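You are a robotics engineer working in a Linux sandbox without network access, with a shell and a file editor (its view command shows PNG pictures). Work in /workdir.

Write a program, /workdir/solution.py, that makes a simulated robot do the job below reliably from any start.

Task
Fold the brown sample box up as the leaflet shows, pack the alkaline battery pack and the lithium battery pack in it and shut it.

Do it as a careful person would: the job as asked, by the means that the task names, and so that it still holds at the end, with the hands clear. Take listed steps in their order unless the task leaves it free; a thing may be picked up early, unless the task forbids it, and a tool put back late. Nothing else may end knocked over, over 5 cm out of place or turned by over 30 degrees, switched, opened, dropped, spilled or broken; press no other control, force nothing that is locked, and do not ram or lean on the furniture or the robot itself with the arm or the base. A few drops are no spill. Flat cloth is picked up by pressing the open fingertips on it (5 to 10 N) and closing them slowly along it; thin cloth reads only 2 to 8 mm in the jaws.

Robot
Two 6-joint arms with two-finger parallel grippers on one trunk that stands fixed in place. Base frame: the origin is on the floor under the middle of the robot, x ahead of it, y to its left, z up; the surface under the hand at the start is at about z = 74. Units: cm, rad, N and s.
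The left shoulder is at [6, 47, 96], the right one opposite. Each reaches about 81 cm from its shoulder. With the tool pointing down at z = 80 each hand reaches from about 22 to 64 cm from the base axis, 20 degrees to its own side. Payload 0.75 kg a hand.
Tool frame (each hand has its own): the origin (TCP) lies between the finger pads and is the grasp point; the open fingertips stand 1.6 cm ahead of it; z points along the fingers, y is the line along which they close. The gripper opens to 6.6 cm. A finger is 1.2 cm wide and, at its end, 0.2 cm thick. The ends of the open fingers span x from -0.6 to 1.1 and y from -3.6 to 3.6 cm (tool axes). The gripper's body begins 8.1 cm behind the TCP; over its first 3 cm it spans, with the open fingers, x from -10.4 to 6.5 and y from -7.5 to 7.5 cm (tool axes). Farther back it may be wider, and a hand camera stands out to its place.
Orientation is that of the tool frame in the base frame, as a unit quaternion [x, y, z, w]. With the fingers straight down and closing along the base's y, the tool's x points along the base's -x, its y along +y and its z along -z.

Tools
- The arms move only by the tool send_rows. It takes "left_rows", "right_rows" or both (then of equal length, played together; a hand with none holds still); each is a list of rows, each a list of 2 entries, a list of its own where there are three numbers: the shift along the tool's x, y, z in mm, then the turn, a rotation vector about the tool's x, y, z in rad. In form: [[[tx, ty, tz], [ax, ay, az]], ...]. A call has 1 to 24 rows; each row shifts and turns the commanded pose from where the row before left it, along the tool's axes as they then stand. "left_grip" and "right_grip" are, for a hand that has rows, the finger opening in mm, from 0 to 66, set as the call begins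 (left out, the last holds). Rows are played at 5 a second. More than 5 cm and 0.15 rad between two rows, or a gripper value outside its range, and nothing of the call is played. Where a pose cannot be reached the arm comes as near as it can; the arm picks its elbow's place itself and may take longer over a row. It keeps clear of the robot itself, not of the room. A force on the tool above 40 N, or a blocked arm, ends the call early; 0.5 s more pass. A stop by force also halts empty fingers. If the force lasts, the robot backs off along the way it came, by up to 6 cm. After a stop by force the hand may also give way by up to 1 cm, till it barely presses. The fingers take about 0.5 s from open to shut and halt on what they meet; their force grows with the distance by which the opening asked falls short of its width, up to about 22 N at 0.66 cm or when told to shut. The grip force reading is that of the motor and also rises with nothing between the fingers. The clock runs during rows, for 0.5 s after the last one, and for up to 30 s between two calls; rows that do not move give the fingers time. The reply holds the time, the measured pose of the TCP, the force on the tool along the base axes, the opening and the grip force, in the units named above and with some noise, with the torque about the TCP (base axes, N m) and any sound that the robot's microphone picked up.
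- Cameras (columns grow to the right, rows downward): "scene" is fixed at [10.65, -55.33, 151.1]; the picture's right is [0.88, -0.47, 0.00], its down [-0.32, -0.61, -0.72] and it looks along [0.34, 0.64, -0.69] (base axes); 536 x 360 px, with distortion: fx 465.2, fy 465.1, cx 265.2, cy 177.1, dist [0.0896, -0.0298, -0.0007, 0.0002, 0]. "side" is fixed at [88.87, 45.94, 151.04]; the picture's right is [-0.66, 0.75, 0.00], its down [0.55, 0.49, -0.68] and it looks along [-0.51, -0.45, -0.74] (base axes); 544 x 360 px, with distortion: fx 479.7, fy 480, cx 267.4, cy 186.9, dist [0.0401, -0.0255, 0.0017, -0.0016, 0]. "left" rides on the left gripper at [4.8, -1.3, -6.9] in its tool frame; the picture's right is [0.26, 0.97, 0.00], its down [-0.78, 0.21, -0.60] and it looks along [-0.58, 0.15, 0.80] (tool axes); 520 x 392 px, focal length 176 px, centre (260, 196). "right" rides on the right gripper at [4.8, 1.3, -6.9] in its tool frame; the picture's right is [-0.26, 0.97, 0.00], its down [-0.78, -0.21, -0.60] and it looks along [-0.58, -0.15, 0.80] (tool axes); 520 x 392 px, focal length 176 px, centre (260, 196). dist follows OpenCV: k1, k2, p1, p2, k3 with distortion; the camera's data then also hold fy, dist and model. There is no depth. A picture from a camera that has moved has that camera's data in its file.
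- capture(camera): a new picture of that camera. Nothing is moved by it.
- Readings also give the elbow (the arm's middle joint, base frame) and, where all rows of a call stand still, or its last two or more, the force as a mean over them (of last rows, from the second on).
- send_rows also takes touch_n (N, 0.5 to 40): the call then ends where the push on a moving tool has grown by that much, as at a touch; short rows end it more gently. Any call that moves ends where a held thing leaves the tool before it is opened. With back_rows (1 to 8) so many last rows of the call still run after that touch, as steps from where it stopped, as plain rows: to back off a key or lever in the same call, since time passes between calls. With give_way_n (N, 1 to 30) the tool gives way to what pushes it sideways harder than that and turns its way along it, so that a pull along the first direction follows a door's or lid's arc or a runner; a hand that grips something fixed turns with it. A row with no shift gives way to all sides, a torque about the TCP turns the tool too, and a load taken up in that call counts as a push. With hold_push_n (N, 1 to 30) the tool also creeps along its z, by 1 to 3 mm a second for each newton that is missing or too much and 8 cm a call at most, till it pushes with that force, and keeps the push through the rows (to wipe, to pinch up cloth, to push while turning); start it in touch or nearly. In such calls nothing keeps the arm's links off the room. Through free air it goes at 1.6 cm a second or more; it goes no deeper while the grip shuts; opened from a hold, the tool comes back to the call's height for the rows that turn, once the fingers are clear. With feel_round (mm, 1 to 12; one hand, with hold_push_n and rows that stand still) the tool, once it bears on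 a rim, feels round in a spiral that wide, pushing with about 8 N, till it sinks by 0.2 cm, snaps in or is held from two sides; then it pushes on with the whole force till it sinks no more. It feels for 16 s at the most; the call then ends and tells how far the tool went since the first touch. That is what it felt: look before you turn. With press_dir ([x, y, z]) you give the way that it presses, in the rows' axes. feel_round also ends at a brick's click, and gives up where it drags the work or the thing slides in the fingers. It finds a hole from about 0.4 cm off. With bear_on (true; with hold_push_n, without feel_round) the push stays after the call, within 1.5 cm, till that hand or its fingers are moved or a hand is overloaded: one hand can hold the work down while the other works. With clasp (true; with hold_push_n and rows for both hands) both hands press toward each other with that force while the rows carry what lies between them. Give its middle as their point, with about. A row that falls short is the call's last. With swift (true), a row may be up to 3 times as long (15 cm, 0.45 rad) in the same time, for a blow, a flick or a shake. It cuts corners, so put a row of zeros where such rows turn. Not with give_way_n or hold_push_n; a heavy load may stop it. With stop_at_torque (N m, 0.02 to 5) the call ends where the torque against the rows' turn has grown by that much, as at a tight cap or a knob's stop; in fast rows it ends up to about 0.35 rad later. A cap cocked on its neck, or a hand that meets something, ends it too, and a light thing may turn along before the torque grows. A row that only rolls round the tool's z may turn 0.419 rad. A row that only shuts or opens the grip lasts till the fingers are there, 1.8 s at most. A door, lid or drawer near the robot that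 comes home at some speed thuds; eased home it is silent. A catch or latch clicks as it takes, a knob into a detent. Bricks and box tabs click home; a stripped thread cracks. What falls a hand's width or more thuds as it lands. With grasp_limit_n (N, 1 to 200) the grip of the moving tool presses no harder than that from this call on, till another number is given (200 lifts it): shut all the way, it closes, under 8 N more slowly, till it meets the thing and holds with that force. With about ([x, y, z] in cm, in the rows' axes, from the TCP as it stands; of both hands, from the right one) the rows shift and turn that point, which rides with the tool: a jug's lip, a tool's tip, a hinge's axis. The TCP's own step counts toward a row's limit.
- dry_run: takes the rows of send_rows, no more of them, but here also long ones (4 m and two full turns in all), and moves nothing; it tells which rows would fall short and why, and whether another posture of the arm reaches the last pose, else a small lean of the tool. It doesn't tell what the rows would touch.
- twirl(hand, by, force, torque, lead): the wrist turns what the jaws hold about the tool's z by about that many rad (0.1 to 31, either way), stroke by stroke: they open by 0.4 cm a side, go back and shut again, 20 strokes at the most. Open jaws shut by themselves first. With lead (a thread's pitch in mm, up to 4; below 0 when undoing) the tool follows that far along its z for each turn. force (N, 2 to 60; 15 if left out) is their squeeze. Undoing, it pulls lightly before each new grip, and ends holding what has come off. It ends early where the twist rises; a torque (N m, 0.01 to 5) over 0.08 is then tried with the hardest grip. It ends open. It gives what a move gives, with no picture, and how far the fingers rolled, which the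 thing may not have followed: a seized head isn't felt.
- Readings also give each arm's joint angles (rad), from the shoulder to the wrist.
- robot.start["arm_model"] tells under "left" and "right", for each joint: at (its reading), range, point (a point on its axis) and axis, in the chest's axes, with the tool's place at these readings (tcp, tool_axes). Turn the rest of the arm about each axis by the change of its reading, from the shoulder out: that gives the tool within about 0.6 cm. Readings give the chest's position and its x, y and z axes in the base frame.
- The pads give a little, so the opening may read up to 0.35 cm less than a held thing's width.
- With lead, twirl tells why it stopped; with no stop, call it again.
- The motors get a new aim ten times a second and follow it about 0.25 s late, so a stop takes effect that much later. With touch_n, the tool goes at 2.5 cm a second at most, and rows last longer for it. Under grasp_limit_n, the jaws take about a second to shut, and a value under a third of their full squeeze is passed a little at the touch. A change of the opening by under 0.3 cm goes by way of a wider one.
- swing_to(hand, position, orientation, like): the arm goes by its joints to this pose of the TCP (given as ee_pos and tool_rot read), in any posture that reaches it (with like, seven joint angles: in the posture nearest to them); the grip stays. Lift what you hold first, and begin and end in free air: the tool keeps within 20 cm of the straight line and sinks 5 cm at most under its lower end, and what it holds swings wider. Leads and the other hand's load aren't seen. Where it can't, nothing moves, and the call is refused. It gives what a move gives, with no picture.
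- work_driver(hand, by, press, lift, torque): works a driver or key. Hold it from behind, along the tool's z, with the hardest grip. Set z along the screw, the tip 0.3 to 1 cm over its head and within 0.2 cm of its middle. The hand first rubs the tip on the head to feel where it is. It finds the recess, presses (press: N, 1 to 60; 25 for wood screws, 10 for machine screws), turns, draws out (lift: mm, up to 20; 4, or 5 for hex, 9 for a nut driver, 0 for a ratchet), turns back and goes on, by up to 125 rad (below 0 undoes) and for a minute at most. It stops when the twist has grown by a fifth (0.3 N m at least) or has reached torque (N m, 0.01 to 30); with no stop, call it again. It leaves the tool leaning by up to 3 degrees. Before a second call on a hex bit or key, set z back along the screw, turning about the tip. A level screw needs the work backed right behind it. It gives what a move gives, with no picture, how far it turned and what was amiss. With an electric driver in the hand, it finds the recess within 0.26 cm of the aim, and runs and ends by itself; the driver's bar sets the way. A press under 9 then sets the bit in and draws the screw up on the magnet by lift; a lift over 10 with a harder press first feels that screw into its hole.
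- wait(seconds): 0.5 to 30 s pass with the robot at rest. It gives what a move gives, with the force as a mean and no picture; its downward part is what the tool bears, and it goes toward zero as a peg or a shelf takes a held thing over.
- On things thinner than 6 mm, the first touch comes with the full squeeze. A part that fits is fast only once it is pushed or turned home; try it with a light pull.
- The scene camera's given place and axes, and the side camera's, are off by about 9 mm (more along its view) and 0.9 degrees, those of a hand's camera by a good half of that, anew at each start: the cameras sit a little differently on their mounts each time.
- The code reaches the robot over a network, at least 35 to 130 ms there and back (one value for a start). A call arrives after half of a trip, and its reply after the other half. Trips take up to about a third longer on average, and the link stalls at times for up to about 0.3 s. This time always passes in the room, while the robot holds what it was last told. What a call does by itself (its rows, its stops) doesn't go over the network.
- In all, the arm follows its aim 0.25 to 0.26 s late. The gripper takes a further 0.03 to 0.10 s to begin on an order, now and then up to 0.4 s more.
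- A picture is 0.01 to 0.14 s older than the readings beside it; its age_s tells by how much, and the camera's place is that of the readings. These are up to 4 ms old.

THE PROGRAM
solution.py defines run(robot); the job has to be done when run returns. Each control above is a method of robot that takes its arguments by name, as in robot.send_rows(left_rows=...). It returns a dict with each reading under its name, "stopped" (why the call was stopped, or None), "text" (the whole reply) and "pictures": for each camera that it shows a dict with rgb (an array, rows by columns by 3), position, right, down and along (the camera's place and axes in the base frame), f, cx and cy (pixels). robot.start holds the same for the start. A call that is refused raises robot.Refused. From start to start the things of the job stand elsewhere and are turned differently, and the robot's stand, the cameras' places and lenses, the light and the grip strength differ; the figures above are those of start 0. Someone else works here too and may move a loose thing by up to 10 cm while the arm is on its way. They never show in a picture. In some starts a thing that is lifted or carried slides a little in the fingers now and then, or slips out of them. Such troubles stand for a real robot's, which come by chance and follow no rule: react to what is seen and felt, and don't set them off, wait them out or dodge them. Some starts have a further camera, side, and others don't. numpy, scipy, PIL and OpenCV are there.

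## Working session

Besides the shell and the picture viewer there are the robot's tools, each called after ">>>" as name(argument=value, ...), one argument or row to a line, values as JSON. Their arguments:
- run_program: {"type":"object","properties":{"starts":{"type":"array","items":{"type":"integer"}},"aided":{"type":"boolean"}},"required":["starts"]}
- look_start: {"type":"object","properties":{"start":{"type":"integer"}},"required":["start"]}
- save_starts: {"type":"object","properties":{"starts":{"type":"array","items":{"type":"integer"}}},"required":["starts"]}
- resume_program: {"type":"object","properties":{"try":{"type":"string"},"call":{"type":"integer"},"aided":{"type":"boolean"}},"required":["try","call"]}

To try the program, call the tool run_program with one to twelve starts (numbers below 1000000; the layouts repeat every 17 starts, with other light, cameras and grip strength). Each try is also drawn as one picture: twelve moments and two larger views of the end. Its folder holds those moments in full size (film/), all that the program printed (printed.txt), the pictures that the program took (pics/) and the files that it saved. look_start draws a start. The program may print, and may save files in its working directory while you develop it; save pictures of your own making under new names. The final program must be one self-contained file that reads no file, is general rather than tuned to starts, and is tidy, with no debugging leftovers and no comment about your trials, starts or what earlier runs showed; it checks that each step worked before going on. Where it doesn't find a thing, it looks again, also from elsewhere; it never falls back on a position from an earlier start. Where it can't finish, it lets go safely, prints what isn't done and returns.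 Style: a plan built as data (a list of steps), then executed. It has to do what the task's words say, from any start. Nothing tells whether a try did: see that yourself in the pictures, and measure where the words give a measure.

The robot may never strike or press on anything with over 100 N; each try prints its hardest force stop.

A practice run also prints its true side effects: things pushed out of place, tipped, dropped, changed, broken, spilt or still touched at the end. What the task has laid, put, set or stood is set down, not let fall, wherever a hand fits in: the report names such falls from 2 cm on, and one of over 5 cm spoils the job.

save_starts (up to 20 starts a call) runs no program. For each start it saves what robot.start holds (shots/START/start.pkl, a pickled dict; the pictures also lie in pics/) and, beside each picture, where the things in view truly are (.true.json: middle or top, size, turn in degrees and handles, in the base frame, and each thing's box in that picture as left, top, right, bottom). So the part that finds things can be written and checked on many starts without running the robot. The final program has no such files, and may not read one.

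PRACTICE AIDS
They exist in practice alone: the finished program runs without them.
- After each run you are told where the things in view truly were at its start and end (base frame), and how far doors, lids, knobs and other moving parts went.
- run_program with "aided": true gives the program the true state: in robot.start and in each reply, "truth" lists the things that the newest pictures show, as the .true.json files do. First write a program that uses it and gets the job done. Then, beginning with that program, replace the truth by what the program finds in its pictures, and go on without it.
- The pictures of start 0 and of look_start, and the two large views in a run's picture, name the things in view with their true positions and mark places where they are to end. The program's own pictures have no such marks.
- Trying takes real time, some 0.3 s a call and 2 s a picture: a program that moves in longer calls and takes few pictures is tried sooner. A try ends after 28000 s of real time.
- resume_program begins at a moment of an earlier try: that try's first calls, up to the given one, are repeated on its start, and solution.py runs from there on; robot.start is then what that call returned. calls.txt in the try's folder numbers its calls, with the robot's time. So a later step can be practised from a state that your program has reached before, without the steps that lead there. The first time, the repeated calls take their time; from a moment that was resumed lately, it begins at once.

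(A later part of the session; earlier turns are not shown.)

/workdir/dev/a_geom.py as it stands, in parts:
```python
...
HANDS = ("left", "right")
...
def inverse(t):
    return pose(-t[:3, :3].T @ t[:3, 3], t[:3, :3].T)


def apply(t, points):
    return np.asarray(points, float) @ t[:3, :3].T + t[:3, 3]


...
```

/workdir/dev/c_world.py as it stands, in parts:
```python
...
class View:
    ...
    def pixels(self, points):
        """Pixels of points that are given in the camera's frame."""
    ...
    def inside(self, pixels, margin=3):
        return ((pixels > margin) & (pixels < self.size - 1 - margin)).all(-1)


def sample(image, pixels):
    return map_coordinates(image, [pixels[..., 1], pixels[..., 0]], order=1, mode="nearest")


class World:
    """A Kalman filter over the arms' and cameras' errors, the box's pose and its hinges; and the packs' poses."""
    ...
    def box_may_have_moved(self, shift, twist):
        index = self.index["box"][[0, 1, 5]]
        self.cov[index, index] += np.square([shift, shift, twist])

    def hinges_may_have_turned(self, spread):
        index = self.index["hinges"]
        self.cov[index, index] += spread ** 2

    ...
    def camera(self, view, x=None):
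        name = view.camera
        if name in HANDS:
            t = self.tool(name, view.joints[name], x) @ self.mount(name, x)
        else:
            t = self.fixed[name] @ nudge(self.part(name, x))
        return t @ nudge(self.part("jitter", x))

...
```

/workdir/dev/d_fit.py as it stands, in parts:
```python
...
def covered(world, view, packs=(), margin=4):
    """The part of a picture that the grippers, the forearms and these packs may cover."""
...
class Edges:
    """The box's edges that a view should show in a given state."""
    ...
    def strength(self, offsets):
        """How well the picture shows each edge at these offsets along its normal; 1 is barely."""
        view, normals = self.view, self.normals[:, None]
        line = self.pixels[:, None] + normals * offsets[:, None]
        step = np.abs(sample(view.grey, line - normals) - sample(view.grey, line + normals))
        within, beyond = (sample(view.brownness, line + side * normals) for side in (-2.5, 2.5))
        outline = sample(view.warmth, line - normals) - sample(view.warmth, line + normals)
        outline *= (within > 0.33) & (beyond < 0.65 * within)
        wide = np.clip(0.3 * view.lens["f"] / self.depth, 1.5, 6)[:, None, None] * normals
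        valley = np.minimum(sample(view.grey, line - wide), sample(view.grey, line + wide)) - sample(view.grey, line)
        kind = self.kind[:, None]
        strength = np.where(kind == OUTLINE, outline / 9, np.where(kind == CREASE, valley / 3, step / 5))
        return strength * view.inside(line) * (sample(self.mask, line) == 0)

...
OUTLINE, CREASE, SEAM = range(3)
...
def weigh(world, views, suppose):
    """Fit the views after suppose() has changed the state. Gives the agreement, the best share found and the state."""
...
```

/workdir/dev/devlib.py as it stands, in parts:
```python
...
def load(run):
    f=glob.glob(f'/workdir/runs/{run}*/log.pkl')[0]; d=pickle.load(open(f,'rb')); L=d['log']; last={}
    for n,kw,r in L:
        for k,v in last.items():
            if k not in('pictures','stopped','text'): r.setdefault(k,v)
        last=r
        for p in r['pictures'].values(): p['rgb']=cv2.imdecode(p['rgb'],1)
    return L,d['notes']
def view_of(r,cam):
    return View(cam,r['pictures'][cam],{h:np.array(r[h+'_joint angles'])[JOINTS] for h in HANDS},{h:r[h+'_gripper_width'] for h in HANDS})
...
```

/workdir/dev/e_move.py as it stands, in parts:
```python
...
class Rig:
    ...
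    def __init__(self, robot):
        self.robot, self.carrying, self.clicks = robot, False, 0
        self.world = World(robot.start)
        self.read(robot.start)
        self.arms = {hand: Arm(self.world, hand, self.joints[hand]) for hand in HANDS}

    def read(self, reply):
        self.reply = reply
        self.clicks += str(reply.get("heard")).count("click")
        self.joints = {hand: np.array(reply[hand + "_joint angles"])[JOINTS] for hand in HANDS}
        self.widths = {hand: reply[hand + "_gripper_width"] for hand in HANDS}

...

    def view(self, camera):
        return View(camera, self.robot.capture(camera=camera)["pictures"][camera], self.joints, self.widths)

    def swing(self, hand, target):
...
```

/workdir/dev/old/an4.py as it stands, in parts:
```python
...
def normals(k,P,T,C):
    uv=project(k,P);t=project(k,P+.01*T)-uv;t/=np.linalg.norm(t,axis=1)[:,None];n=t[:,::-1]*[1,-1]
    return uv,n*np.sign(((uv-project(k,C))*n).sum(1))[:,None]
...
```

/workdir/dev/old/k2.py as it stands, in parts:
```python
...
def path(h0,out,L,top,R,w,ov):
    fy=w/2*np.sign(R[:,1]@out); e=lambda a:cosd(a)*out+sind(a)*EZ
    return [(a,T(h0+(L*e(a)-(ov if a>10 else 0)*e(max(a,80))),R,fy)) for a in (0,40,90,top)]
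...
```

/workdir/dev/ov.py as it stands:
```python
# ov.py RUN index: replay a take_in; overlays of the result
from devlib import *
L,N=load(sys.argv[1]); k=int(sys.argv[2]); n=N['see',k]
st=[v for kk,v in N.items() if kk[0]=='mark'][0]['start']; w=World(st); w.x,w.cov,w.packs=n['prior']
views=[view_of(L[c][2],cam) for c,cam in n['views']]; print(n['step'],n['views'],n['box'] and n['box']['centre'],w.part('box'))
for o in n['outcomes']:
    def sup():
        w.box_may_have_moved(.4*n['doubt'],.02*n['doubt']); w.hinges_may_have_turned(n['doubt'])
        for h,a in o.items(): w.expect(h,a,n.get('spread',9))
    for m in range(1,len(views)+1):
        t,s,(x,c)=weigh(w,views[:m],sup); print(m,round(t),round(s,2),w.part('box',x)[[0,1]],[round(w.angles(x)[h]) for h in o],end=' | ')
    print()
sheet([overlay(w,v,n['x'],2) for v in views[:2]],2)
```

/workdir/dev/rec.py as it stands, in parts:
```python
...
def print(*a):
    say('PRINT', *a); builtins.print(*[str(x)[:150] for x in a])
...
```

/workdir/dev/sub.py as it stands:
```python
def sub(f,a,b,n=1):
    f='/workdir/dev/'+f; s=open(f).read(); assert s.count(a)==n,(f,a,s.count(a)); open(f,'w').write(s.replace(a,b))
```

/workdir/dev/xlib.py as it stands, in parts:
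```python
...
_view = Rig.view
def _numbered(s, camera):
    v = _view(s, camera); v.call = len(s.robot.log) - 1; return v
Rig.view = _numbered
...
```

```bash
cd /workdir/dev; python3 ov.py 054_start53 248; sed -n 215,330p d_fit.py; sed -n '/^class View/,$p' c_world.py
```

```text
fold the near side up [(247, 'left'), (248, 'right'), (243, 'left')] [39.8, 0.0, 74.1] [40.34 -0.15 -0.13  0.    0.    3.22]
1 33763 0.41 [40.29  0.07] [88, -30, -12] | 2 80111 0.52 [40.25  0.08] [88, -30, -12] | 3 111642 0.52 [40.22  0.1 ] [89, -30, -32] | 
1 33576 0.38 [40.34 -0.15] [55, -6, -6] | 2 82306 0.53 [40.38  0.09] [22, -6, -6] | 3 111041 0.53 [40.38  0.09] [22, -6, -6] | 
1 32483 0.36 [40.34 -0.15] [22, -1, -1] | 2 81426 0.62 [40.33  0.08] [19, -1, -1] | 3 109751 0.62 [40.33  0.08] [19, -1, -1] | 
        total, best = total + agreement(world, view, x), max(best, share)
        if share > 0.4:
            world.x, world.cov = x, cov
    state, (world.x, world.cov) = (world.x, world.cov), kept
    return total, best, state


# ---------------------------------------------------------------- searching the table

CELL = 0.5
MAP = np.stack(np.meshgrid(np.arange(5, 80, CELL), np.arange(-70, 70, CELL), indexing="ij"), -1)
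PACK = np.array([10.8, 5.0, 1.9])
PACK_CORNERS = np.array([(x, y, z) for z in (1, -1) for x, y in ((1, 1), (1, -1), (-1, -1), (-1, 1))]) * PACK / 2


def from_above(world, view, colour, height):
    """A map of a level plane: 1 where the view shows the colour, -1 where it shows another, 0 where it is blind."""
    points = apply(inverse(world.camera(view)), np.dstack([MAP, np.full(MAP.shape[:2], TABLE_Z + height)]))
    pixels = view.pixels(points)
    seen = view.inside(pixels) & (points[..., 2] > 3) & (sample(covered(world, view), pixels) == 0)
    found = (sample(view.coloured(colour).astype(np.float32), pixels) > 0.5).astype(np.uint8)
    found = cv2.morphologyEx(found, cv2.MORPH_CLOSE, np.ones((5, 5)))
    return seen * (2 * found.astype(np.float32) - 1)


def matches(evidence, outlines, rim):
    """For each place on the map, the area that speaks for these outlines there and for a rim of another colour."""
    half = int((max(np.abs(outline).max() for outline in outlines) + rim) / CELL) + 2
    shape = np.zeros((2 * half + 1,) * 2, np.uint8)
    for outline in outlines:
        cv2.fillPoly(shape, [np.round(8 * (outline[:, 1::-1] / CELL + half)).astype(np.int32)], 1, shift=3)
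    shape = 2 * shape.astype(np.float32) - cv2.dilate(shape, np.ones((2 * int(rim / CELL) + 1,) * 2))
    return CELL ** 2 * cv2.filter2D(evidence, -1, shape, borderType=cv2.BORDER_CONSTANT)


def peak(scores, yaws):
    k, i, j = np.unravel_index(scores.argmax(), scores.shape)
    return (*MAP[i, j], yaws[k])


def find_box(world, views, yaws):
    """Search the views for the box in its present shape, at these turns. Tells whether it was found beyond doubt."""
    poses, centre = panel_poses(world.angles()), world.box()[:3, 3]
    panels = [apply(poses[name], np.c_[PANELS[name][3], np.zeros(len(PANELS[name][3]))]) for name in NAMES]
    scores = np.zeros((len(yaws), *MAP.shape[:2]), np.float32)
    for view in views:
        evidence, eye = from_above(world, view, "brown", 0), world.camera(view)[:3, 3] - centre
        for score, yaw in zip(scores, yaws):
            turned = [panel @ turn(yaw * EZ).T for panel in panels]
            score += matches(evidence, [eye + (p - eye) / np.maximum(1 - p[:, 2:] / eye[2], 0.4) for p in turned], 2.5)
    first = peak(scores, yaws)
    reverse = np.cos(yaws - first[2]) < 0
    places = [first] + ([peak(scores[reverse], yaws[reverse])] if reverse.any() else [])
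    results = [weigh(world, views, lambda place=place: world.place_box(*place, 1.5, 0.06)) for place in places]
    results.sort(key=lambda result: -result[1])
    if results[0][1] < 0.15 + max([0.5] + [result[1] for result in results[1:]]):
        return False
    world.x, world.cov = results[0][2]
    return True


def find_pack(world, views, colour):
    """The pose of a pack that lies flat, from the view that shows it best, or None."""
    yaws, best, place = np.radians(np.arange(0, 180, 6)), 25.0, None
    within = (np.abs(MAP - [44, 5]) < [25, 52]).all(2)
    for view in views:
        evidence = from_above(world, view, colour, PACK[2] - 0.3)
        evidence = np.maximum(evidence, 0.2 * evidence)
        scores = np.array([matches(evidence, [PACK_CORNERS[:4] @ turn(yaw * EZ).T], 2.0) * within for yaw in yaws])
        if scores.max() > best:
            best, (x, y, yaw) = scores.max(), peak(scores, yaws)
            place = pose((x, y, TABLE_Z + PACK[2] / 2), turn(yaw * EZ))
    return place


def fit_pack(world, view, colour, place, spreads):
    """Fit a pack's pose to its outline; spreads tell how far it may be off along and about its axes. None if unseen.

    Things of its colour may show behind it, so the pixels are taken from a narrow, a middling and a wide gate in turn."""
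    to_camera, spreads = inverse(world.camera(view)), np.array(spreads)

    def outline(shift):
        pixels = view.pixels(apply(to_camera @ place @ nudge(shift * spreads), PACK_CORNERS))
        return pixels[cv2.convexHull(pixels.astype(np.float32), returnPoints=False)[:, 0]]

    def beyond(shift, points):
        corners = outline(shift)
        normals = (np.roll(corners, -1, 0) - corners)[:, ::-1] * [1, -1]
        return (((points[:, None] - corners) * normals).sum(2) / (np.linalg.norm(normals, axis=1) + 1e-9)).max(1)

    def fit(spots):
        hull = cv2.polylines(np.zeros_like(blob), [cv2.convexHull(spots.astype(np.int32))], True, 1)
        points, shift = np.argwhere(hull & cv2.dilate(border, square))[:, ::-1], np.zeros(6)
        points = points[view.inside(points)]
        for scale in (6, 2, 1) if len(points) > 60 else ():
            shift = least_squares(lambda shift: np.r_[0.3 * beyond(shift, points), shift], shift, loss="cauchy", f_scale=0.3 * scale).x
        return [shift] if (np.abs(beyond(shift, points)) < 2.5).sum() >= max(60, 0.6 * len(points)) else []

    blob, square = cv2.medianBlur(view.coloured(colour).astype(np.uint8), 3), np.ones((3, 3))
    border = (blob - cv2.erode(blob, square)) * (covered(world, view, margin=2) == 0)
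    spots, rim = (np.argwhere(image)[:, ::-1] for image in (blob, border))
    outside = beyond(np.zeros(6), spots) * apply(to_camera, place[:3, 3])[2] / view.lens["f"]
    shifts = [shift for gate in (0.3, 0.9, 1.8) if (outside < gate).sum() > 150 for shift in fit(spots[outside < gate])]
    if not shifts:
        return None
    return place @ nudge(spreads * max(shifts, key=lambda shift: (np.abs(beyond(shift, rim)) < 2).sum() - 3 * shift @ shift))

class View:
    """One picture, with its lens and the arm's readings when it was taken."""

    def __init__(self, camera, picture, joints, widths):
        self.camera, self.lens, self.joints, self.widths = camera, picture, joints, widths
        self.rgb = picture["rgb"].astype(np.float32)
        self.size = np.array(self.rgb.shape[1::-1])
        self.grey = gaussian_filter(self.rgb.mean(2), 0.7)
        self.warmth = gaussian_filter(self.rgb[..., 0] - self.rgb[..., 2], 0.7)
        self.brownness = self.warmth / (self.grey + 10)
        tint = -np.diff(np.log(gaussian_filter(self.rgb, (0.7, 0.7, 0)) + 6))
        plain = (np.abs(tint - [0, 0.08]) < [0.1, 0.14]).all(2) & (self.grey > 55)
        self.tint = tint - (np.median(tint[plain], 0) if plain.sum() > 2000 else [0, 0.08])

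    def coloured(self, colour):
        """The pixels of a colour, told by red over green and green over blue against the grey table."""
        a, b = self.tint[..., 0], self.tint[..., 1]
        if colour == "brown":
            return (a + b > 0.27) & (a > 0.1) & (a < 0.55) & (b > 0.1) & (b < 0.65)
        return a - 1.5 * np.maximum(b, 0) > 0.2 if colour == "red" else (b < -0.17) & (a < 0.03)

    def pixels(self, points):
        """Pixels of points that are given in the camera's frame."""
        lens = self.lens
        depth = np.maximum(points[..., 2], 0.3)
        x, y = points[..., 0] / depth, points[..., 1] / depth
        if "dist" in lens:
            k1, k2, p1, p2, k3 = lens["dist"]
            r = np.minimum(x * x + y * y, 1.5)
            g = 1 + r * (k1 + r * (k2 + r * k3))
            x, y = x * g + 2 * p1 * x * y + p2 * (r + 2 * x * x), y * g + p1 * (r + 2 * y * y) + 2 * p2 * x * y
        return np.stack([lens["cx"] + lens["f"] * x, lens["cy"] + lens.get("fy", lens["f"]) * y], -1)

    def rays(self, pixels):
        centre, focal = [self.lens["cx"], self.lens["cy"]], self.lens["f"]
        rays = np.c_[(pixels - centre) / focal, np.ones(len(pixels))]
        rays[:, :2] += (pixels - self.pixels(rays)) / focal
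        return rays

    def inside(self, pixels, margin=3):
        return ((pixels > margin) & (pixels < self.size - 1 - margin)).all(-1)


def sample(image, pixels):
    return map_coordinates(image, [pixels[..., 1], pixels[..., 0]], order=1, mode="nearest")


class World:
    """A Kalman filter over the arms' and cameras' errors, the box's pose and its hinges; and the packs' poses."""

    def __init__(self, start):
        self.chains = {hand: Chain(start, hand) for hand in HANDS}
        self.fixed = {name: pose(p["position"], Rotation.from_matrix(
            np.column_stack([p["right"], p["down"], p["along"]])).as_matrix())
            for name, p in start["pictures"].items() if name not in HANDS}
        spreads = {"box": [5, 5, 0.15, 0.001, 0.001, 0.3], "hinges": [0.2] * len(HINGES),
                   "jitter": [0.05] * 3 + [0.002] * 3}
        for hand in HANDS:
            spreads[hand, "offsets"] = [0.025, 0.02, 0.02, 0.05, 0.04, 0.05]
            spreads[hand, "sag"] = [1e-4, 0.015, 0.015, 0.02, 0.02, 1e-4]
            spreads[hand] = [0.4, 0.4, 0.6] + [0.007] * 3
        for name in self.fixed:
            spreads[name] = [0.7, 0.7, 1.2] + [0.012] * 3
        ends = np.cumsum([len(s) for s in spreads.values()])
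        self.index = {key: np.arange(end - len(s), end) for (key, s), end in zip(spreads.items(), ends)}
        self.spreads, self.packs, self.stowed = spreads, {}, {}
        self.x = np.zeros(ends[-1])
        self.cov = np.diag(np.concatenate(list(spreads.values())) ** 2)

    def reset(self, index, values, spreads):
        self.x[index] = values
        self.cov[index, :] = self.cov[:, index] = 0
        self.cov[index, index] = np.square(spreads)

    def place_box(self, x, y, yaw, shift=3.0, twist=0.15):
        self.reset(self.index["box"][[0, 1, 5]], [x, y, yaw], [shift, shift, twist])

    def box_may_have_moved(self, shift, twist):
        index = self.index["box"][[0, 1, 5]]
        self.cov[index, index] += np.square([shift, shift, twist])

    def hinges_may_have_turned(self, spread):
        index = self.index["hinges"]
        self.cov[index, index] += spread ** 2

    def expect(self, name, angle, spread):
        self.reset(self.index["hinges"][[HINGES.index(name)]], [angle], [spread])

    def part(self, key, x=None):
        return (self.x if x is None else x)[self.index[key]]

    def angles(self, x=None):
        return dict(zip(HINGES, self.part("hinges", x)))

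    def box(self, x=None):
        b = self.part("box", x)
        return pose(b[:3] + TABLE_Z * EZ, turn([b[3], b[4], 0]) @ turn(b[5] * EZ))

    def joint_errors(self, hand, q, x=None):
        return self.part((hand, "offsets"), x) + self.part((hand, "sag"), x) * self.chains[hand].weight_levers(q)

    def tool(self, hand, q, x=None):
        """Where the tool truly is at these readings."""
        return self.chains[hand].forward(q + self.joint_errors(hand, q, x))

    def readings_for(self, hand, target, q):
        """The readings, near q, at which the tool truly is at target, and the miss."""
        errors = self.joint_errors(hand, q)
        true, miss = self.chains[hand].solve(target, q + errors)
        return true - self.joint_errors(hand, true - errors), miss

    def mount(self, hand, x=None):
        return hand_camera_mount(hand) @ nudge(self.part(hand, x))

    def camera(self, view, x=None):
        name = view.camera
        if name in HANDS:
            t = self.tool(name, view.joints[name], x) @ self.mount(name, x)
        else:
            t = self.fixed[name] @ nudge(self.part(name, x))
        return t @ nudge(self.part("jitter", x))

    def step(self, x, jac, residuals, weights):
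        """One Gauss-Newton step from x, with the filter's state as the prior."""
        info = jac.T @ (jac * weights[:, None])
        cov = np.linalg.solve(np.eye(len(x)) + self.cov @ info, self.cov)
        return self.x + cov @ (info @ (x - self.x) - jac.T @ (weights * residuals)), (cov + cov.T) / 2


def finger_edges(width):
    """Points on the fingers' outline as the hand camera sees it, their tangents, and a point within."""
    points, tangents, within = [], [], []
    for s in (1, -1):
        near = np.array([TIP_X + TIP_HALF, s * (width / 2 - 0.04), TIP_Z])
        far = near - 2 * TIP_HALF * EX
        up_near, up_far = np.array([0.189, s * 0.477, -1]), np.array([-0.332, s * 0.084, -1])
        for a, b in ((0.8 * near + 0.2 * far, 0.2 * near + 0.8 * far), (near + 0.3 * up_near, near + 2.2 * up_near),
                     (far + 0.3 * up_far, far + 2.8 * up_far)):
            points += list(np.linspace(a, b, 10))
            tangents += [b - a] * 10
            within += [(near + far + up_near + up_far) / 2] * 10
    return np.array(points), np.array(tangents), np.array(within)


def edge_normals(view, to_camera, points, tangents, outward):
    """Pixels of edge points, and the edges' normals in the picture."""
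    pixels = view.pixels(apply(to_camera, points))
    along = view.pixels(apply(to_camera, points + 0.02 * tangents)) - pixels
    normals = along[:, ::-1] * [1, -1] / (np.linalg.norm(along, axis=1)[:, None] + 1e-9)
    out = view.pixels(apply(to_camera, points + 0.02 * outward)) - pixels
    return pixels, normals * np.where((out * normals).sum(1) < 0, -1, 1)[:, None]


def calibrate_mount(world, view):
    """Find how a hand camera sits on its gripper from the open fingers in its picture."""
    hand = view.camera
    points, tangents, within = finger_edges(view.widths[hand])
    light = gaussian_filter(view.rgb.max(2), 0.6)
    shade = np.log(light + 25)
    to_camera = inverse(hand_camera_mount(hand))
    _, normals = edge_normals(view, to_camera, points, tangents, points - within)
    sideways = np.arange(-1.6, 1.6, 0.08)
    shifts = np.stack(np.meshgrid(sideways, sideways, np.arange(-2, 2.1, 0.25)), -1).reshape(-1, 3)
    pixels = view.pixels(apply(to_camera, points) - shifts[:, None])
    contrast = sample(shade, pixels + 2.5 * normals) - sample(shade, pixels - 2.5 * normals)
    x = world.x.copy()
    x[world.index[hand][:3]] = shifts[np.minimum(contrast, 0.5).mean(1).argmax()]
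    for reach in (6, 4, 3, 2, 2):
        pixels, normals = edge_normals(view, inverse(world.mount(hand, x)), points, tangents, points - within)
        offsets = np.arange(-reach, reach + 0.01, 0.1)
        line = pixels[:, None] + normals[:, None] * offsets[:, None]
        rise = sample(light, line + normals[:, None]) - sample(light, line - normals[:, None])
        miss = -offsets[rise.argmax(1)]
        jac = np.zeros((len(points), len(x)))
        for i in world.index[hand]:
            moved = view.pixels(apply(inverse(world.mount(hand, x + 1e-4 * (np.arange(len(x)) == i))), points))
            jac[:, i] = ((moved - pixels) * normals).sum(1) / 1e-4
        found = rise.max(1) > 10
        x, cov = world.step(x, jac, miss, found / (1 + (3 * miss / reach) ** 2) / 0.7 ** 2)
    if np.mean(found & (np.abs(miss) < 0.8)) < 0.7:
        return False
    world.x, world.cov = x, cov
    return True
```

View /workdir/v/a.png

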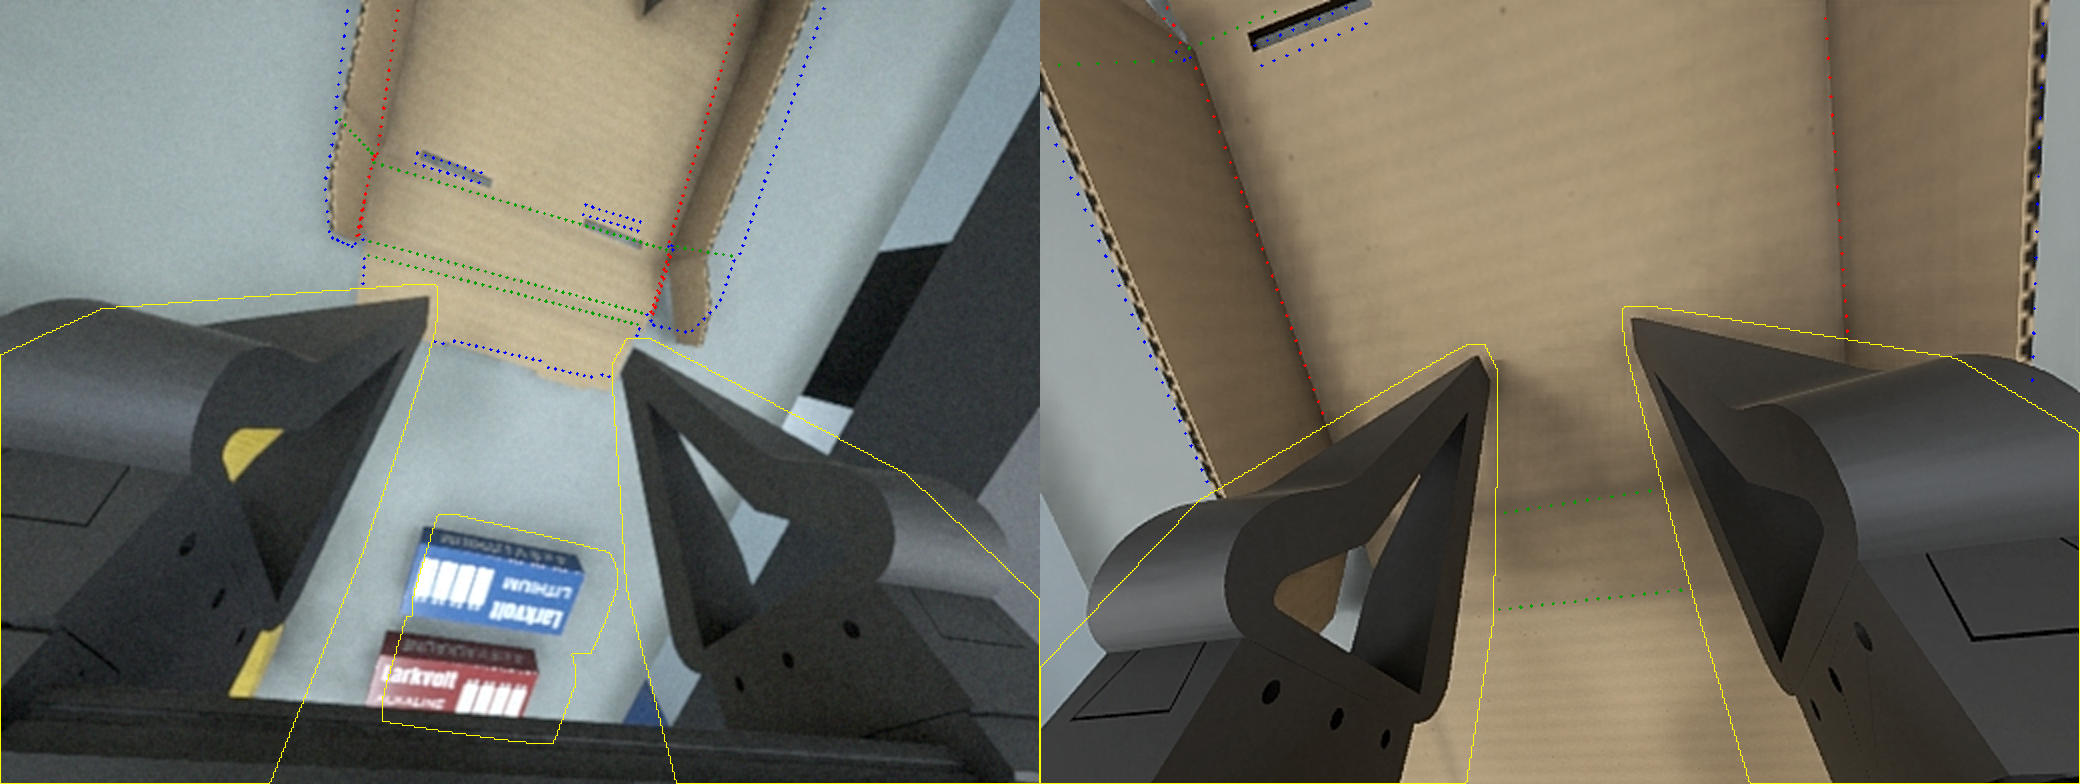

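```bash
cd /workdir/dev; cat devlib.py | head -60; cat > col.py <<'E'
# col.py RUN...: the card's and the table's colour measures by camera
from devlib import *
for f in sys.argv[1:]:
    run=os.path.basename(f); L,N=load(run); st=[v for kk,v in N.items() if kk[0]=='mark'][0]['start']; w=World(st); S={}
    sees=[n for k,n in N.items() if k[0]=='see' and n['ok']][::4]
    for n in sees:
        for c,cam in n['views'][:2]:
            if cam not in HANDS: continue
            v=view_of(L[c][2],cam); w.x=n['x']; e=Edges(w,v,n['x'],covered(w,v,n['prior'][2].values())); o=e.kind==OUTLINE
            if o.sum()<20: continue
            P=lambda s:e.pixels[o]+s*e.normals[o]
            S.setdefault(cam,[]).append(np.c_[sample(v.brownness,P(-4)),sample(v.brownness,P(4)),sample(v.tint.sum(2),P(-4)),sample(v.tint.sum(2),P(4)),sample(v.grey,P(-4))])
    print(run[4:],*[f"{cam[0]} old in {np.percentile(a[:,0],20):.2f} {np.median(a[:,0]):.2f} out {np.median(a[:,1]):5.2f} | tint in {np.percentile(a[:,2],20):.2f} {np.median(a[:,2]):.2f} out {np.median(a[:,3]):5.2f} g{np.percentile(a[:,4],80):.0f} ||" for cam,a in ((c,np.vstack(S[c])) for c in sorted(S))])
E
time python3 col.py ../runs/053_start* ../runs/054_start*
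```

```text
import pickle, sys, glob, os, numpy as np, cv2
np.set_printoptions(precision=2,suppress=True,linewidth=200)
D='/workdir/dev/'
def source(files): return ''.join(open(D+f).read() for f in files)
def parts(): return sorted(os.path.basename(f) for f in glob.glob(D+'[a-z]_*.py'))
exec(compile(source(parts()),'sol','exec'))
def load(run):
    f=glob.glob(f'/workdir/runs/{run}*/log.pkl')[0]; d=pickle.load(open(f,'rb')); L=d['log']; last={}
    for n,kw,r in L:
        for k,v in last.items():
            if k not in('pictures','stopped','text'): r.setdefault(k,v)
        last=r
        for p in r['pictures'].values(): p['rgb']=cv2.imdecode(p['rgb'],1)
    return L,d['notes']
def view_of(r,cam):
    return View(cam,r['pictures'][cam],{h:np.array(r[h+'_joint angles'])[JOINTS] for h in HANDS},{h:r[h+'_gripper_width'] for h in HANDS})
def overlay(w,v,x=None,S=2,mask=True):
    x=w.x if x is None else x
    im=cv2.resize(v.lens['rgb'][...,::-1],None,fx=S,fy=S,interpolation=cv2.INTER_CUBIC); im=(255*(im/255.)**.8).astype(np.uint8)
    m=covered(w,v,w.packs.values()); e=Edges(w,v,x,m)
    for p,k in zip(e.pixels,e.kind): cv2.circle(im,tuple((((p+.5)*S-.5)*4).round().astype(int)),5,[(255,0,0),(0,160,0),(0,0,255)][k],-1,shift=2)
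    if mask: cv2.drawContours(im,cv2.findContours(cv2.resize(m,None,fx=S,fy=S),cv2.RETR_LIST,cv2.CHAIN_APPROX_SIMPLE)[0],-1,(0,255,255),1)
    return im
def sheet(ims,cols,name='a'):
    H=max(i.shape[0] for i in ims);W=max(i.shape[1] for i in ims); out=np.zeros((H*-(-len(ims)//cols),W*cols,3),np.uint8)
    for k,i in enumerate(ims): out[k//cols*H:k//cols*H+i.shape[0],k%cols*W:k%cols*W+i.shape[1]]=i
    cv2.imwrite(f'/workdir/v/{name}.png',out)
start34 l old in 0.46 0.48 out  0.05 | tint in 0.43 0.46 out  0.00 g125 || r old in 0.51 0.53 out  0.11 | tint in 0.44 0.50 out  0.01 g120 ||
start35 l old in 0.41 0.43 out -0.01 | tint in 0.44 0.46 out  0.00 g111 || r old in 0.37 0.39 out -0.05 | tint in 0.43 0.45 out -0.00 g120 ||
start36 l old in 0.52 0.55 out  0.11 | tint in 0.44 0.47 out  0.00 g132 || r old in 0.51 0.52 out  0.09 | tint in 0.44 0.46 out  0.00 g123 ||
start37 l old in 0.56 0.58 out  0.15 | tint in 0.44 0.47 out -0.00 g95 || r old in 0.57 0.59 out  0.16 | tint in 0.45 0.47 out  0.01 g114 ||
start38 l old in 0.47 0.49 out  0.06 | tint in 0.43 0.45 out -0.00 g127 || r old in 0.45 0.47 out  0.05 | tint in 0.43 0.47 out  0.01 g128 ||
start39 l old in 0.48 0.49 out  0.06 | tint in 0.44 0.45 out -0.00 g146 || r old in 0.44 0.45 out  0.02 | tint in 0.42 0.44 out -0.02 g129 ||
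start40 l old in 0.49 0.51 out  0.07 | tint in 0.44 0.47 out  0.00 g106 || r old in 0.45 0.47 out  0.05 | tint in 0.43 0.47 out  0.01 g127 ||
start43 l old in 0.50 0.52 out  0.10 | tint in 0.43 0.47 out  0.01 g126 || r old in 0.47 0.48 out  0.06 | tint in 0.43 0.46 out  0.00 g152 ||
start46 l old in 0.38 0.40 out -0.04 | tint in 0.42 0.46 out -0.00 g116 || r old in 0.39 0.41 out -0.02 | tint in 0.43 0.45 out -0.00 g118 ||
start47 l old in 0.32 0.34 out -0.09 | tint in 0.33 0.36 out -0.08 g111 || r old in 0.42 0.45 out  0.02 | tint in 0.43 0.47 out  0.01 g124 ||
start48 l old in 0.48 0.50 out  0.07 | tint in 0.45 0.47 out  0.01 g102 || r old in 0.45 0.48 out  0.05 | tint in 0.44 0.50 out  0.01 g123 ||
start50 l old in 0.44 0.46 out  0.03 | tint in 0.43 0.46 out  0.00 g130 || r old in 0.36 0.38 out -0.05 | tint in 0.37 0.43 out -0.01 g131 ||
start51 l old in 0.52 0.53 out  0.10 | tint in 0.43 0.45 out -0.01 g115 ||
start52 l old in 0.58 0.61 out  0.18 | tint in 0.43 0.46 out  0.01 g142 || r old in 0.59 0.63 out  0.19 | tint in 0.44 0.49 out  0.01 g143 ||
start53 l old in 0.23 0.31 out -0.11 | tint in 0.23 0.38 out -0.04 g154 || r old in 0.36 0.38 out -0.04 | tint in 0.40 0.44 out -0.01 g135 ||
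start56 l old in 0.53 0.54 out  0.11 | tint in 0.45 0.46 out -0.00 g110 || r old in 0.51 0.52 out  0.09 | tint in 0.40 0.46 out -0.00 g115 ||
start57 l old in 0.50 0.52 out  0.09 | tint in 0.43 0.46 out  0.00 g110 || r old in 0.44 0.46 out  0.03 | tint in 0.43 0.46 out  0.00 g132 ||
start58 l old in 0.51 0.53 out  0.11 | tint in 0.42 0.45 out  0.00 g133 || r old in 0.48 0.51 out  0.07 | tint in 0.43 0.48 out  0.00 g141 ||
start59 l old in 0.40 0.42 out -0.02 | tint in 0.42 0.45 out -0.01 g120 || r old in 0.45 0.48 out  0.05 | tint in 0.43 0.47 out  0.01 g127 ||
start61 l old in 0.46 0.48 out  0.06 | tint in 0.43 0.44 out -0.01 g123 || r old in 0.53 0.54 out  0.12 | tint in 0.53 0.54 out  0.09 g130 ||
start62 l old in 0.42 0.44 out  0.01 | tint in 0.43 0.47 out  0.00 g120 || r old in 0.50 0.52 out  0.10 | tint in 0.43 0.47 out  0.00 g136 ||
start65 l old in 0.40 0.41 out -0.02 | tint in 0.44 0.45 out  0.01 g148 || r old in 0.41 0.43 out  0.01 | tint in 0.44 0.45 out  0.01 g131 ||
start66 l old in 0.59 0.61 out  0.18 | tint in 0.44 0.46 out  0.00 g117 || r old in 0.50 0.53 out  0.09 | tint in 0.44 0.48 out  0.00 g110 ||
start67 l old in 0.50 0.52 out  0.08 | tint in 0.43 0.46 out -0.00 g103 || r old in 0.45 0.49 out  0.04 | tint in 0.43 0.49 out  0.00 g120 ||
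real	0m49.549s
user	0m48.187s
sys	0m1.284s
```

```bash
cd /workdir/dev; cat > col2.py <<'E'
from devlib import *
def raw(rgb): return -np.diff(np.log(gaussian_filter(rgb.astype(np.float32),(.7,.7,0))+6))
def cast(rgb):
    t=raw(rgb)[rgb.mean(2)>55]; c=np.median(t,0)
    for _ in range(3): c=np.median(t[(np.abs(t-c)<.08).all(1)],0)
    return c
for f in sys.argv[1:]:
    run=os.path.basename(f); L,N=load(run); st=[v for kk,v in N.items() if kk[0]=='mark'][0]['start']; w=World(st); S={}
    P0=L[0][2]['pictures'] if L[0][2]['pictures'] else None
    sees=[n for k,n in N.items() if k[0]=='see'][::6]
    for n in sees:
        for c,cam in n['views'][:2]:
            if cam not in HANDS: continue
            v=view_of(L[c][2],cam); w.x=n['x']; e=Edges(w,v,n['x'],covered(w,v,n['prior'][2].values())); o=e.kind==OUTLINE; t=raw(v.lens['rgb'])
            if o.sum()<20: continue
            P=lambda s:e.pixels[o]+s*e.normals[o]
            S.setdefault(cam,[]).append([np.median(sample(t[...,k],P(s))) for s in (8,-6) for k in (0,1)])
    print(run[4:],*[f"{cam[0]} start {cast(P0[cam]['rgb']) if P0 else None} table {np.median(a,0)[:2]} sd {np.std(a[:,:2],0)} card-table {np.median(a[:,2:]-a[:,:2],0)} ||" for cam,a in ((c,np.array(S[c])) for c in sorted(S))])
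E
time python3 col2.py ../runs/053_start{34,39,46,47,50}* ../runs/054_start{52,53,56,61,66}*; sed -n 1,50p rec.py
```

```text
start34 l start [-0.02  0.06] table [-0.02  0.06] sd [0.04 0.04] card-table [0.22 0.25] || r start [-0.    0.11] table [0.   0.11] sd [0.01 0.01] card-table [0.22 0.26] ||
start39 l start [-0.    0.09] table [-0.01  0.08] sd [0. 0.] card-table [0.2  0.24] || r start [-0.03  0.07] table [-0.03  0.05] sd [0. 0.] card-table [0.2  0.25] ||
start46 l start [-0.07  0.02] table [-0.07  0.02] sd [0.02 0.02] card-table [0.22 0.25] || r start [-0.06  0.04] table [-0.06  0.03] sd [0.01 0.02] card-table [0.22 0.25] ||
start47 l start [-0.11 -0.  ] table [-0.11  0.  ] sd [0.   0.01] card-table [0.22 0.25] || r start [-0.04  0.06] table [-0.03  0.06] sd [0.06 0.07] card-table [0.22 0.25] ||
start50 l start [-0.01  0.04] table [-0.01  0.03] sd [0.02 0.02] card-table [0.22 0.25] || r start [0.   0.04] table [-0.05 -0.  ] sd [0.01 0.01] card-table [0.21 0.25] ||
start52 l start [0.06 0.12] table [0.06 0.12] sd [0.   0.01] card-table [0.23 0.27] || r start [0.07 0.15] table [0.07 0.13] sd [0.   0.01] card-table [0.21 0.26] ||
start53 l start [-0.14 -0.05] table [-0.11 -0.01] sd [0.02 0.02] card-table [0.2  0.24] || r start [-0.06  0.03] table [-0.06  0.01] sd [0.07 0.08] card-table [0.2  0.24] ||
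start56 l start [0.03 0.09] table [0.03 0.09] sd [0. 0.] card-table [0.22 0.25] || r start [0.02 0.09] table [0.01 0.08] sd [0. 0.] card-table [0.22 0.25] ||
start61 l start [-0.07  0.06] table [-0.04  0.1 ] sd [0. 0.] card-table [0.2  0.25] || r start [0.   0.13] table [0.   0.13] sd [0.04 0.05] card-table [0.21 0.25] ||
start66 l start [0.07 0.13] table [0.06 0.13] sd [0.   0.01] card-table [0.22 0.25] || r start [0.02 0.09] table [0.02 0.08] sd [0.01 0.01] card-table [0.21 0.26] ||


import pickle, traceback, builtins, base64, copy
RESUME = None; SHADOW = True
np.set_printoptions(precision=2, suppress=True, linewidth=200)
LOGF = open('log.txt', 'w')
def say(*a):
    builtins.print(*a, file=LOGF, flush=True)
def print(*a):
    say('PRINT', *a); builtins.print(*[str(x)[:150] for x in a])
class Rec:
    """development wrapper: logs every call"""
    def __init__(s, robot):
        s._r = robot; s.start = robot.start; s.Refused = robot.Refused; s.log = [('start', {}, s._slim(robot.start))]; s.notes = {}; s.truth = {}; s.clock = 0; s.base = 0; s._t(robot.start)
    def _t(s, r):
        s.clock = r.get('clock', s.clock)
        s.fresh = {t['name'].replace('brown sample box', '').strip(): t for t in r.get('truth', [])}
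        for n, t in s.fresh.items():
            o = s.truth.get(n)
            if o and 'yaw' in t and 'centre' in t and t['centre'][2] < 75.3 and np.hypot(*np.subtract(t['centre'], o['centre'])[:2]) > 3.6: say('  JUMP', n[:8], o['centre'], t['centre'], '#%d' % (len(s.log) - 1 + s.base))
        s.truth.update(s.fresh); s.when = getattr(s, 'when', None) if 'when' in s.__dict__ else {}
        s.when.update({TRUE_NAME[n]: len(s.log) - 1 for n in s.fresh if n in TRUE_NAME})
    def _slim(s, r):
        o = {k: v for k, v in r.items() if k not in ('pictures',)}
        o['pictures'] = {c: dict(p) for c, p in r.get('pictures', {}).items()}
        for p in o['pictures'].values():
            p['rgb'] = cv2.imencode('.png', p['rgb'])[1]
        return o
    def __getattr__(s, n):
        def f(**kw):
            r = getattr(s._r, n)(**kw); s.log.append((n, kw, s._slim(r))); s._t(r); s.heard(r); return r
        return f
    def heard(s, r):
        for l in r.get('text', '').split('\n'):
            if l.strip() and not re.match(r'(left|right)(_| joint| elbow)|clock|chest|truth|pict|taken|stops so', l) and 'camera' not in l: say('  !!', len(s.log) - 1 + s.base, l[:110])
    def save(s):
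        pickle.dump({'log': s.log, 'notes': s.notes}, open('log.pkl', 'wb'))
    def hinges(s):
        return {TRUE_NAME[n]: t['now'] for n, t in s.truth.items() if n in TRUE_NAME and 'now' in t}
    def state(s):
        x = s.truth.get('')
        return '#%d t%.0f %s | %s' % (s.base + len(s.log) - 1, s.clock, x and '%.1f %.1f %.0f%s' % (*x['centre'][:2], x['yaw'], ' tilt%s' % x['tilt'] if x['tilt'] else ''), brief(s.hinges()))
def short(h): return {'front': 'F', 'top': 'T', 'inner': 'I', 'back': 'B', 'lid': 'L', 'flap': 'P'}[h] if isinstance(h, str) else h[0][0] + ''.join('+' if k > 0 else '-' for k in h[1:])
def brief(A): return ' '.join('%s:%.0f' % (short(h), A[h]) for h in HINGES if abs(A.get(h, 0)) > 2.5)
TRUE_NAME = {'front wall': 'front', 'wall top': 'top', 'inner wall': 'inner', 'back wall': 'back', 'lid': 'lid', 'lid flap': 'flap'}
for _n, _s in (('right', 1), ('left', -1)):
    TRUE_NAME.update({_n + ' side': ('side', _s), _n + ' lid wing': ('wing', _s), _n + ' front ear': ('ear', _s, -1), _n + ' back ear': ('ear', _s, 1)})
def true_box(T):
    t = T['']; yaw = np.radians(t['yaw']); c = np.array(t['centre'][:2])
    return c[0], c[1], yaw
real	0m17.773s
user	0m17.253s
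sys	0m0.652s
```

```bash
cd /workdir/dev; cat mkmark.py; grep -n "View(" *.py | grep -v "^t[0-9]\|^x[0-9]\|^an\|^o[0-9]"; ls ../shots | wc -l; cat > col3.py <<'E'
from devlib import *
def raw(rgb): return -np.diff(np.log(gaussian_filter(rgb.astype(np.float32),(.7,.7,0))+6))
def cast(rgb,c=(-.04,.05),gates=(.17,.08,.08)):
    t=raw(rgb)[rgb.mean(2)>55]
    for g in gates: c=np.median(t[(np.abs(t-c)<g).all(1)],0)
    return c
out=[]
for f in sorted(glob.glob('../shots/*/start.pkl'))+sorted(glob.glob('../runs/05[1-4]*/log.pkl')):
    d=pickle.load(open(f,'rb')); st=d['log'][0][2] if 'log' in d else d
    if not st.get('pictures') or len(st['pictures'])<3: continue
    w=World(st)
    for cam,p in st['pictures'].items():
        if p['rgb'].ndim<3: p['rgb']=cv2.imdecode(p['rgb'],1)
        v=view_of(st,cam); P=np.stack(np.meshgrid(np.arange(28,52,1.),np.arange(-35,40,1.)),-1).reshape(-1,2); P=apply(inverse(w.camera(v)),np.c_[P,np.full(len(P),74)])
        px=v.pixels(P); px=px[v.inside(px)&(P[:,2]>3)&(sample(covered(w,v),px)==0)]; t=raw(p['rgb']); T=np.c_[sample(t[...,0],px),sample(t[...,1],px)]
        s=T.sum(1); T=T[(s<np.percentile(s,25)+.1)&(s>np.percentile(s,25)-.1)]
        out.append((f[3:22],cam,cast(p['rgb']),np.median(T,0)))
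for cam in ('scene','side','left','right'):
    a=np.array([np.r_[c,t] for f,k,c,t in out if k==cam]); e=a[:,:2]-a[:,2:]
    print(cam,len(a),'table range',a[:,2:].min(0),a[:,2:].max(0),'err range',e.min(0),e.max(0),'sd',e.std(0))
E
python3 col3.py
```

```text
import pickle, sys, glob, base64
N=pickle.load(open(glob.glob(f'/workdir/runs/{sys.argv[1]}*/log.pkl')[0],'rb'))['notes']; m=N['mark',sys.argv[2]]
print('RESUME = %r'%base64.b64encode(pickle.dumps(m))); print('resume at call',m['call'],'step',m['done'],file=sys.stderr)
devlib.py:16:    return View(cam,r['pictures'][cam],{h:np.array(r[h+'_joint angles'])[JOINTS] for h in HANDS},{h:r[h+'_gripper_width'] for h in HANDS})
e_move.py:118:        return View(camera, self.robot.capture(camera=camera)["pictures"][camera], self.joints, self.widths)
j_plan.py:10:        views = [View(camera, rig.robot.start["pictures"][camera], rig.joints, rig.widths) for camera in (*world.fixed, *HANDS)]
17
scene 41 table range [-0.07 -0.01] [0.06 0.17] err range [-0.   -0.04] [0.06 0.12] sd [0.02 0.02]
side 41 table range [-0.09 -0.01] [0.23 0.35] err range [-0.18 -0.25] [0.07 0.12] sd [0.05 0.07]
left 41 table range [-0.11 -0.01] [0.05 0.13] err range [-0.03 -0.04] [0.01 0.01] sd [0.01 0.01]
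right 41 table range [-0.06  0.  ] [0.06 0.16] err range [-0. -0.] [0.06 0.03] sd [0.01 0.01]
```

```bash
cd /workdir/dev; cat >> col3.py <<'E'
E
python3 - <<'E'
s=open('/workdir/dev/col3.py').read()
s=s.replace("""def cast(rgb,c=(-.04,.05),gates=(.17,.08,.08)):
    t=raw(rgb)[rgb.mean(2)>55]
""","""def cast(rgb,gates=(.06,.06)):
    t=raw(rgb)[rgb.mean(2)>55]; c=np.percentile(t,float(sys.argv[1]),0)
""").replace("np.percentile(s,25)","np.percentile(s,12)")
s+="\nfor f,k,c,t in out:\n    if np.abs(c-t).max()>.06: print(f,k,c,t)\n"
open('/workdir/dev/col3.py','w').write(s)
E
python3 col3.py 20; python3 col3.py 33
```

```text
scene 41 table range [-0.07 -0.01] [0.06 0.17] err range [-0.03 -0.06] [0.05 0.01] sd [0.01 0.02]
side 41 table range [-0.09 -0.01] [0.07 0.15] err range [-0.03 -0.04] [0.04 0.01] sd [0.01 0.01]
left 41 table range [-0.11 -0.01] [0.05 0.13] err range [-0.03 -0.04] [0.01 0.  ] sd [0.01 0.01]
right 41 table range [-0.06  0.  ] [0.06 0.16] err range [-0.   -0.01] [0.   0.01] sd [0. 0.]
scene 41 table range [-0.07 -0.01] [0.06 0.17] err range [-0.   -0.04] [0.05 0.03] sd [0.02 0.01]
side 41 table range [-0.09 -0.01] [0.07 0.15] err range [ 0.   -0.02] [0.05 0.02] sd [0.02 0.01]
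left 41 table range [-0.11 -0.01] [0.05 0.13] err range [-0.03 -0.04] [0.01 0.  ] sd [0.01 0.01]
right 41 table range [-0.06  0.  ] [0.06 0.16] err range [-0.   -0.01] [0.   0.01] sd [0. 0.]
```

```bash
cd /workdir/dev; mkdir -p old/v5; cp [a-z]_*.py devlib.py old/v5/; python3 - <<'E'
from sub import *
sub('c_world.py','''class View:
    """One picture, with its lens and the arm's readings when it was taken."""

    def __init__(self, camera, picture, joints, widths):
        self.camera, self.lens, self.joints, self.widths = camera, picture, joints, widths
        self.rgb = picture["rgb"].astype(np.float32)
''','''def tints(rgb):
    """The logarithms of red over green and of green over blue."""
    return -np.diff(np.log(gaussian_filter(rgb.astype(np.float32), (0.7, 0.7, 0)) + 6))


def colour_cast(rgb, guess=None):
    """The tint of what is grey: the usual one near a guess, or else among the picture's cooler tints."""
    tint = tints(rgb)[rgb.mean(2) > 55]
    cast = np.percentile(tint, 25, 0) if guess is None else guess
    for _ in range(2):
        near = (np.abs(tint - cast) < 0.07).all(1)
        cast = np.median(tint[near], 0) if near.sum() > 2000 else cast
    return cast


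class View:
    """One picture without its camera's colour cast, with its lens and the arm's readings when it was taken."""

    def __init__(self, camera, picture, cast, joints, widths):
        self.camera, self.lens, self.joints, self.widths = camera, picture, joints, widths
        red, blue = colour_cast(picture["rgb"], cast)
        self.rgb = ((picture["rgb"] + 6.0) * np.exp([-red, 0, blue]) - 6).clip(0).astype(np.float32)
''',1)
sub('c_world.py','''        tint = -np.diff(np.log(gaussian_filter(self.rgb, (0.7, 0.7, 0)) + 6))
        plain = (np.abs(tint - [0, 0.08]) < [0.1, 0.14]).all(2) & (self.grey > 55)
        self.tint = tint - (np.median(tint[plain], 0) if plain.sum() > 2000 else [0, 0.08])
''','''        self.tint = tints(self.rgb)
''',1)
sub('c_world.py','told by red over green and green over blue against the grey table."""','told by their tints."""',1)
sub('d_fit.py','(within > 0.33) & (beyond < 0.65 * within)','(within > 0.27) & (beyond < 0.6 * within)',1)
sub('e_move.py','''        self.world = World(robot.start)
''','''        self.world = World(robot.start)
        self.casts = {camera: colour_cast(picture["rgb"]) for camera, picture in robot.start["pictures"].items()}
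''',1)
sub('e_move.py','''    def view(self, camera):
        return View(camera, self.robot.capture(camera=camera)["pictures"][camera], self.joints, self.widths)
''','''    def view(self, camera, reply=None):
        picture = (reply or self.robot.capture(camera=camera))["pictures"][camera]
        return View(camera, picture, self.casts[camera], self.joints, self.widths)
''',1)
sub('j_plan.py','[View(camera, rig.robot.start["pictures"][camera], rig.joints, rig.widths) for camera','[rig.view(camera, rig.robot.start) for camera',1)
sub('xlib.py','''def _numbered(s, camera):
    v = _view(s, camera);''','''def _numbered(s, camera, reply=None):
    v = _view(s, camera, reply);''',1)
sub('devlib.py',"    return L,d['notes']","    CASTS.update({c:colour_cast(p['rgb']) for c,p in L[0][2]['pictures'].items()})\n    return L,d['notes']",1)
sub('devlib.py',"def load(run):","CASTS={}\ndef load(run):",1)
sub('devlib.py',"r['pictures'][cam],{h","r['pictures'][cam],CASTS.get(cam),{h",1)
open('mkmark.py','w').write('''import pickle, sys, glob, base64, cv2
d=pickle.load(open(glob.glob(f'/workdir/runs/{sys.argv[1]}*/log.pkl')[0],'rb')); m=d['notes']['mark',sys.argv[2]]
d0=pickle.load(open(glob.glob(f'/workdir/runs/{sys.argv[3]}*/log.pkl')[0],'rb')) if len(sys.argv)>3 else d
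for c,p in m['start']['pictures'].items(): p['rgb']=cv2.imdecode(d0['log'][0][2]['pictures'][c]['rgb'],1)[::4,::4].copy()
print('RESUME = %r'%base64.b64encode(pickle.dumps(m))); print('resume at call',m['call'],'step',m['done'],file=sys.stderr)
''')
E
cat > shares.py <<'E'
# shares.py RUN...: replay every n-th take_in; the shares of the edges found, by camera
from devlib import *
for run in sys.argv[2:]:
    L,N=load(run); st=[v for kk,v in N.items() if kk[0]=='mark'][0]['start']; w=World(st); S={}
    for n in [n for k,n in N.items() if k[0]=='see' and len(n['outcomes'])==1 and len(n['views'])==1][::int(sys.argv[1])]:
        w.x,w.cov,w.packs=n['prior']; c,cam=n['views'][0]; v=view_of(L[c][2],cam)
        t,s,_=weigh(w,[v],lambda:(w.box_may_have_moved(.4,.02),w.hinges_may_have_turned(1))); S.setdefault(cam,[]).append(s)
    print(run,*[f"{c} n{len(a)} min {min(a):.2f} q20 {np.percentile(a,20):.2f} med {np.median(a):.2f} |" for c,a in sorted(S.items())],flush=True)
E
RS="054_start53 053_start47 053_start50 054_start52 054_start66 053_start34"; (python3 shares.py 2 $RS > /tmp/new.txt &) ; sed "s#^D=.*#D='/workdir/dev/old/v5/'#" old/v5/devlib.py > /tmp/devlib.py; cp shares.py /tmp/; (cd /tmp; python3 shares.py 2 $RS); sleep 15; echo; cat /tmp/new.txt
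```

```text
054_start53 left n23 min 0.01 q20 0.13 med 0.33 | right n8 min 0.76 q20 0.86 med 0.90 |
053_start47 left n15 min 0.47 q20 0.54 med 0.64 | right n8 min 0.66 q20 0.70 med 0.78 |
053_start50 left n16 min 0.68 q20 0.78 med 0.85 | right n10 min 0.26 q20 0.70 med 0.77 |
054_start52 left n15 min 0.55 q20 0.75 med 0.82 | right n9 min 0.62 q20 0.73 med 0.80 |
054_start66 left n15 min 0.58 q20 0.73 med 0.78 | right n11 min 0.39 q20 0.65 med 0.79 |
053_start34 left n14 min 0.54 q20 0.75 med 0.88 | right n11 min 0.27 q20 0.70 med 0.83 |

054_start53 left n23 min 0.02 q20 0.78 med 0.85 | right n8 min 0.77 q20 0.86 med 0.90 |
053_start47 left n15 min 0.59 q20 0.70 med 0.84 | right n8 min 0.66 q20 0.71 med 0.79 |
053_start50 left n16 min 0.68 q20 0.81 med 0.86 | right n10 min 0.40 q20 0.70 med 0.77 |
054_start52 left n15 min 0.70 q20 0.84 med 0.90 | right n9 min 0.61 q20 0.71 med 0.79 |
054_start66 left n15 min 0.71 q20 0.84 med 0.89 | right n11 min 0.46 q20 0.72 med 0.81 |
053_start34 left n14 min 0.65 q20 0.79 med 0.89 | right n11 min 0.49 q20 0.71 med 0.82 |
```

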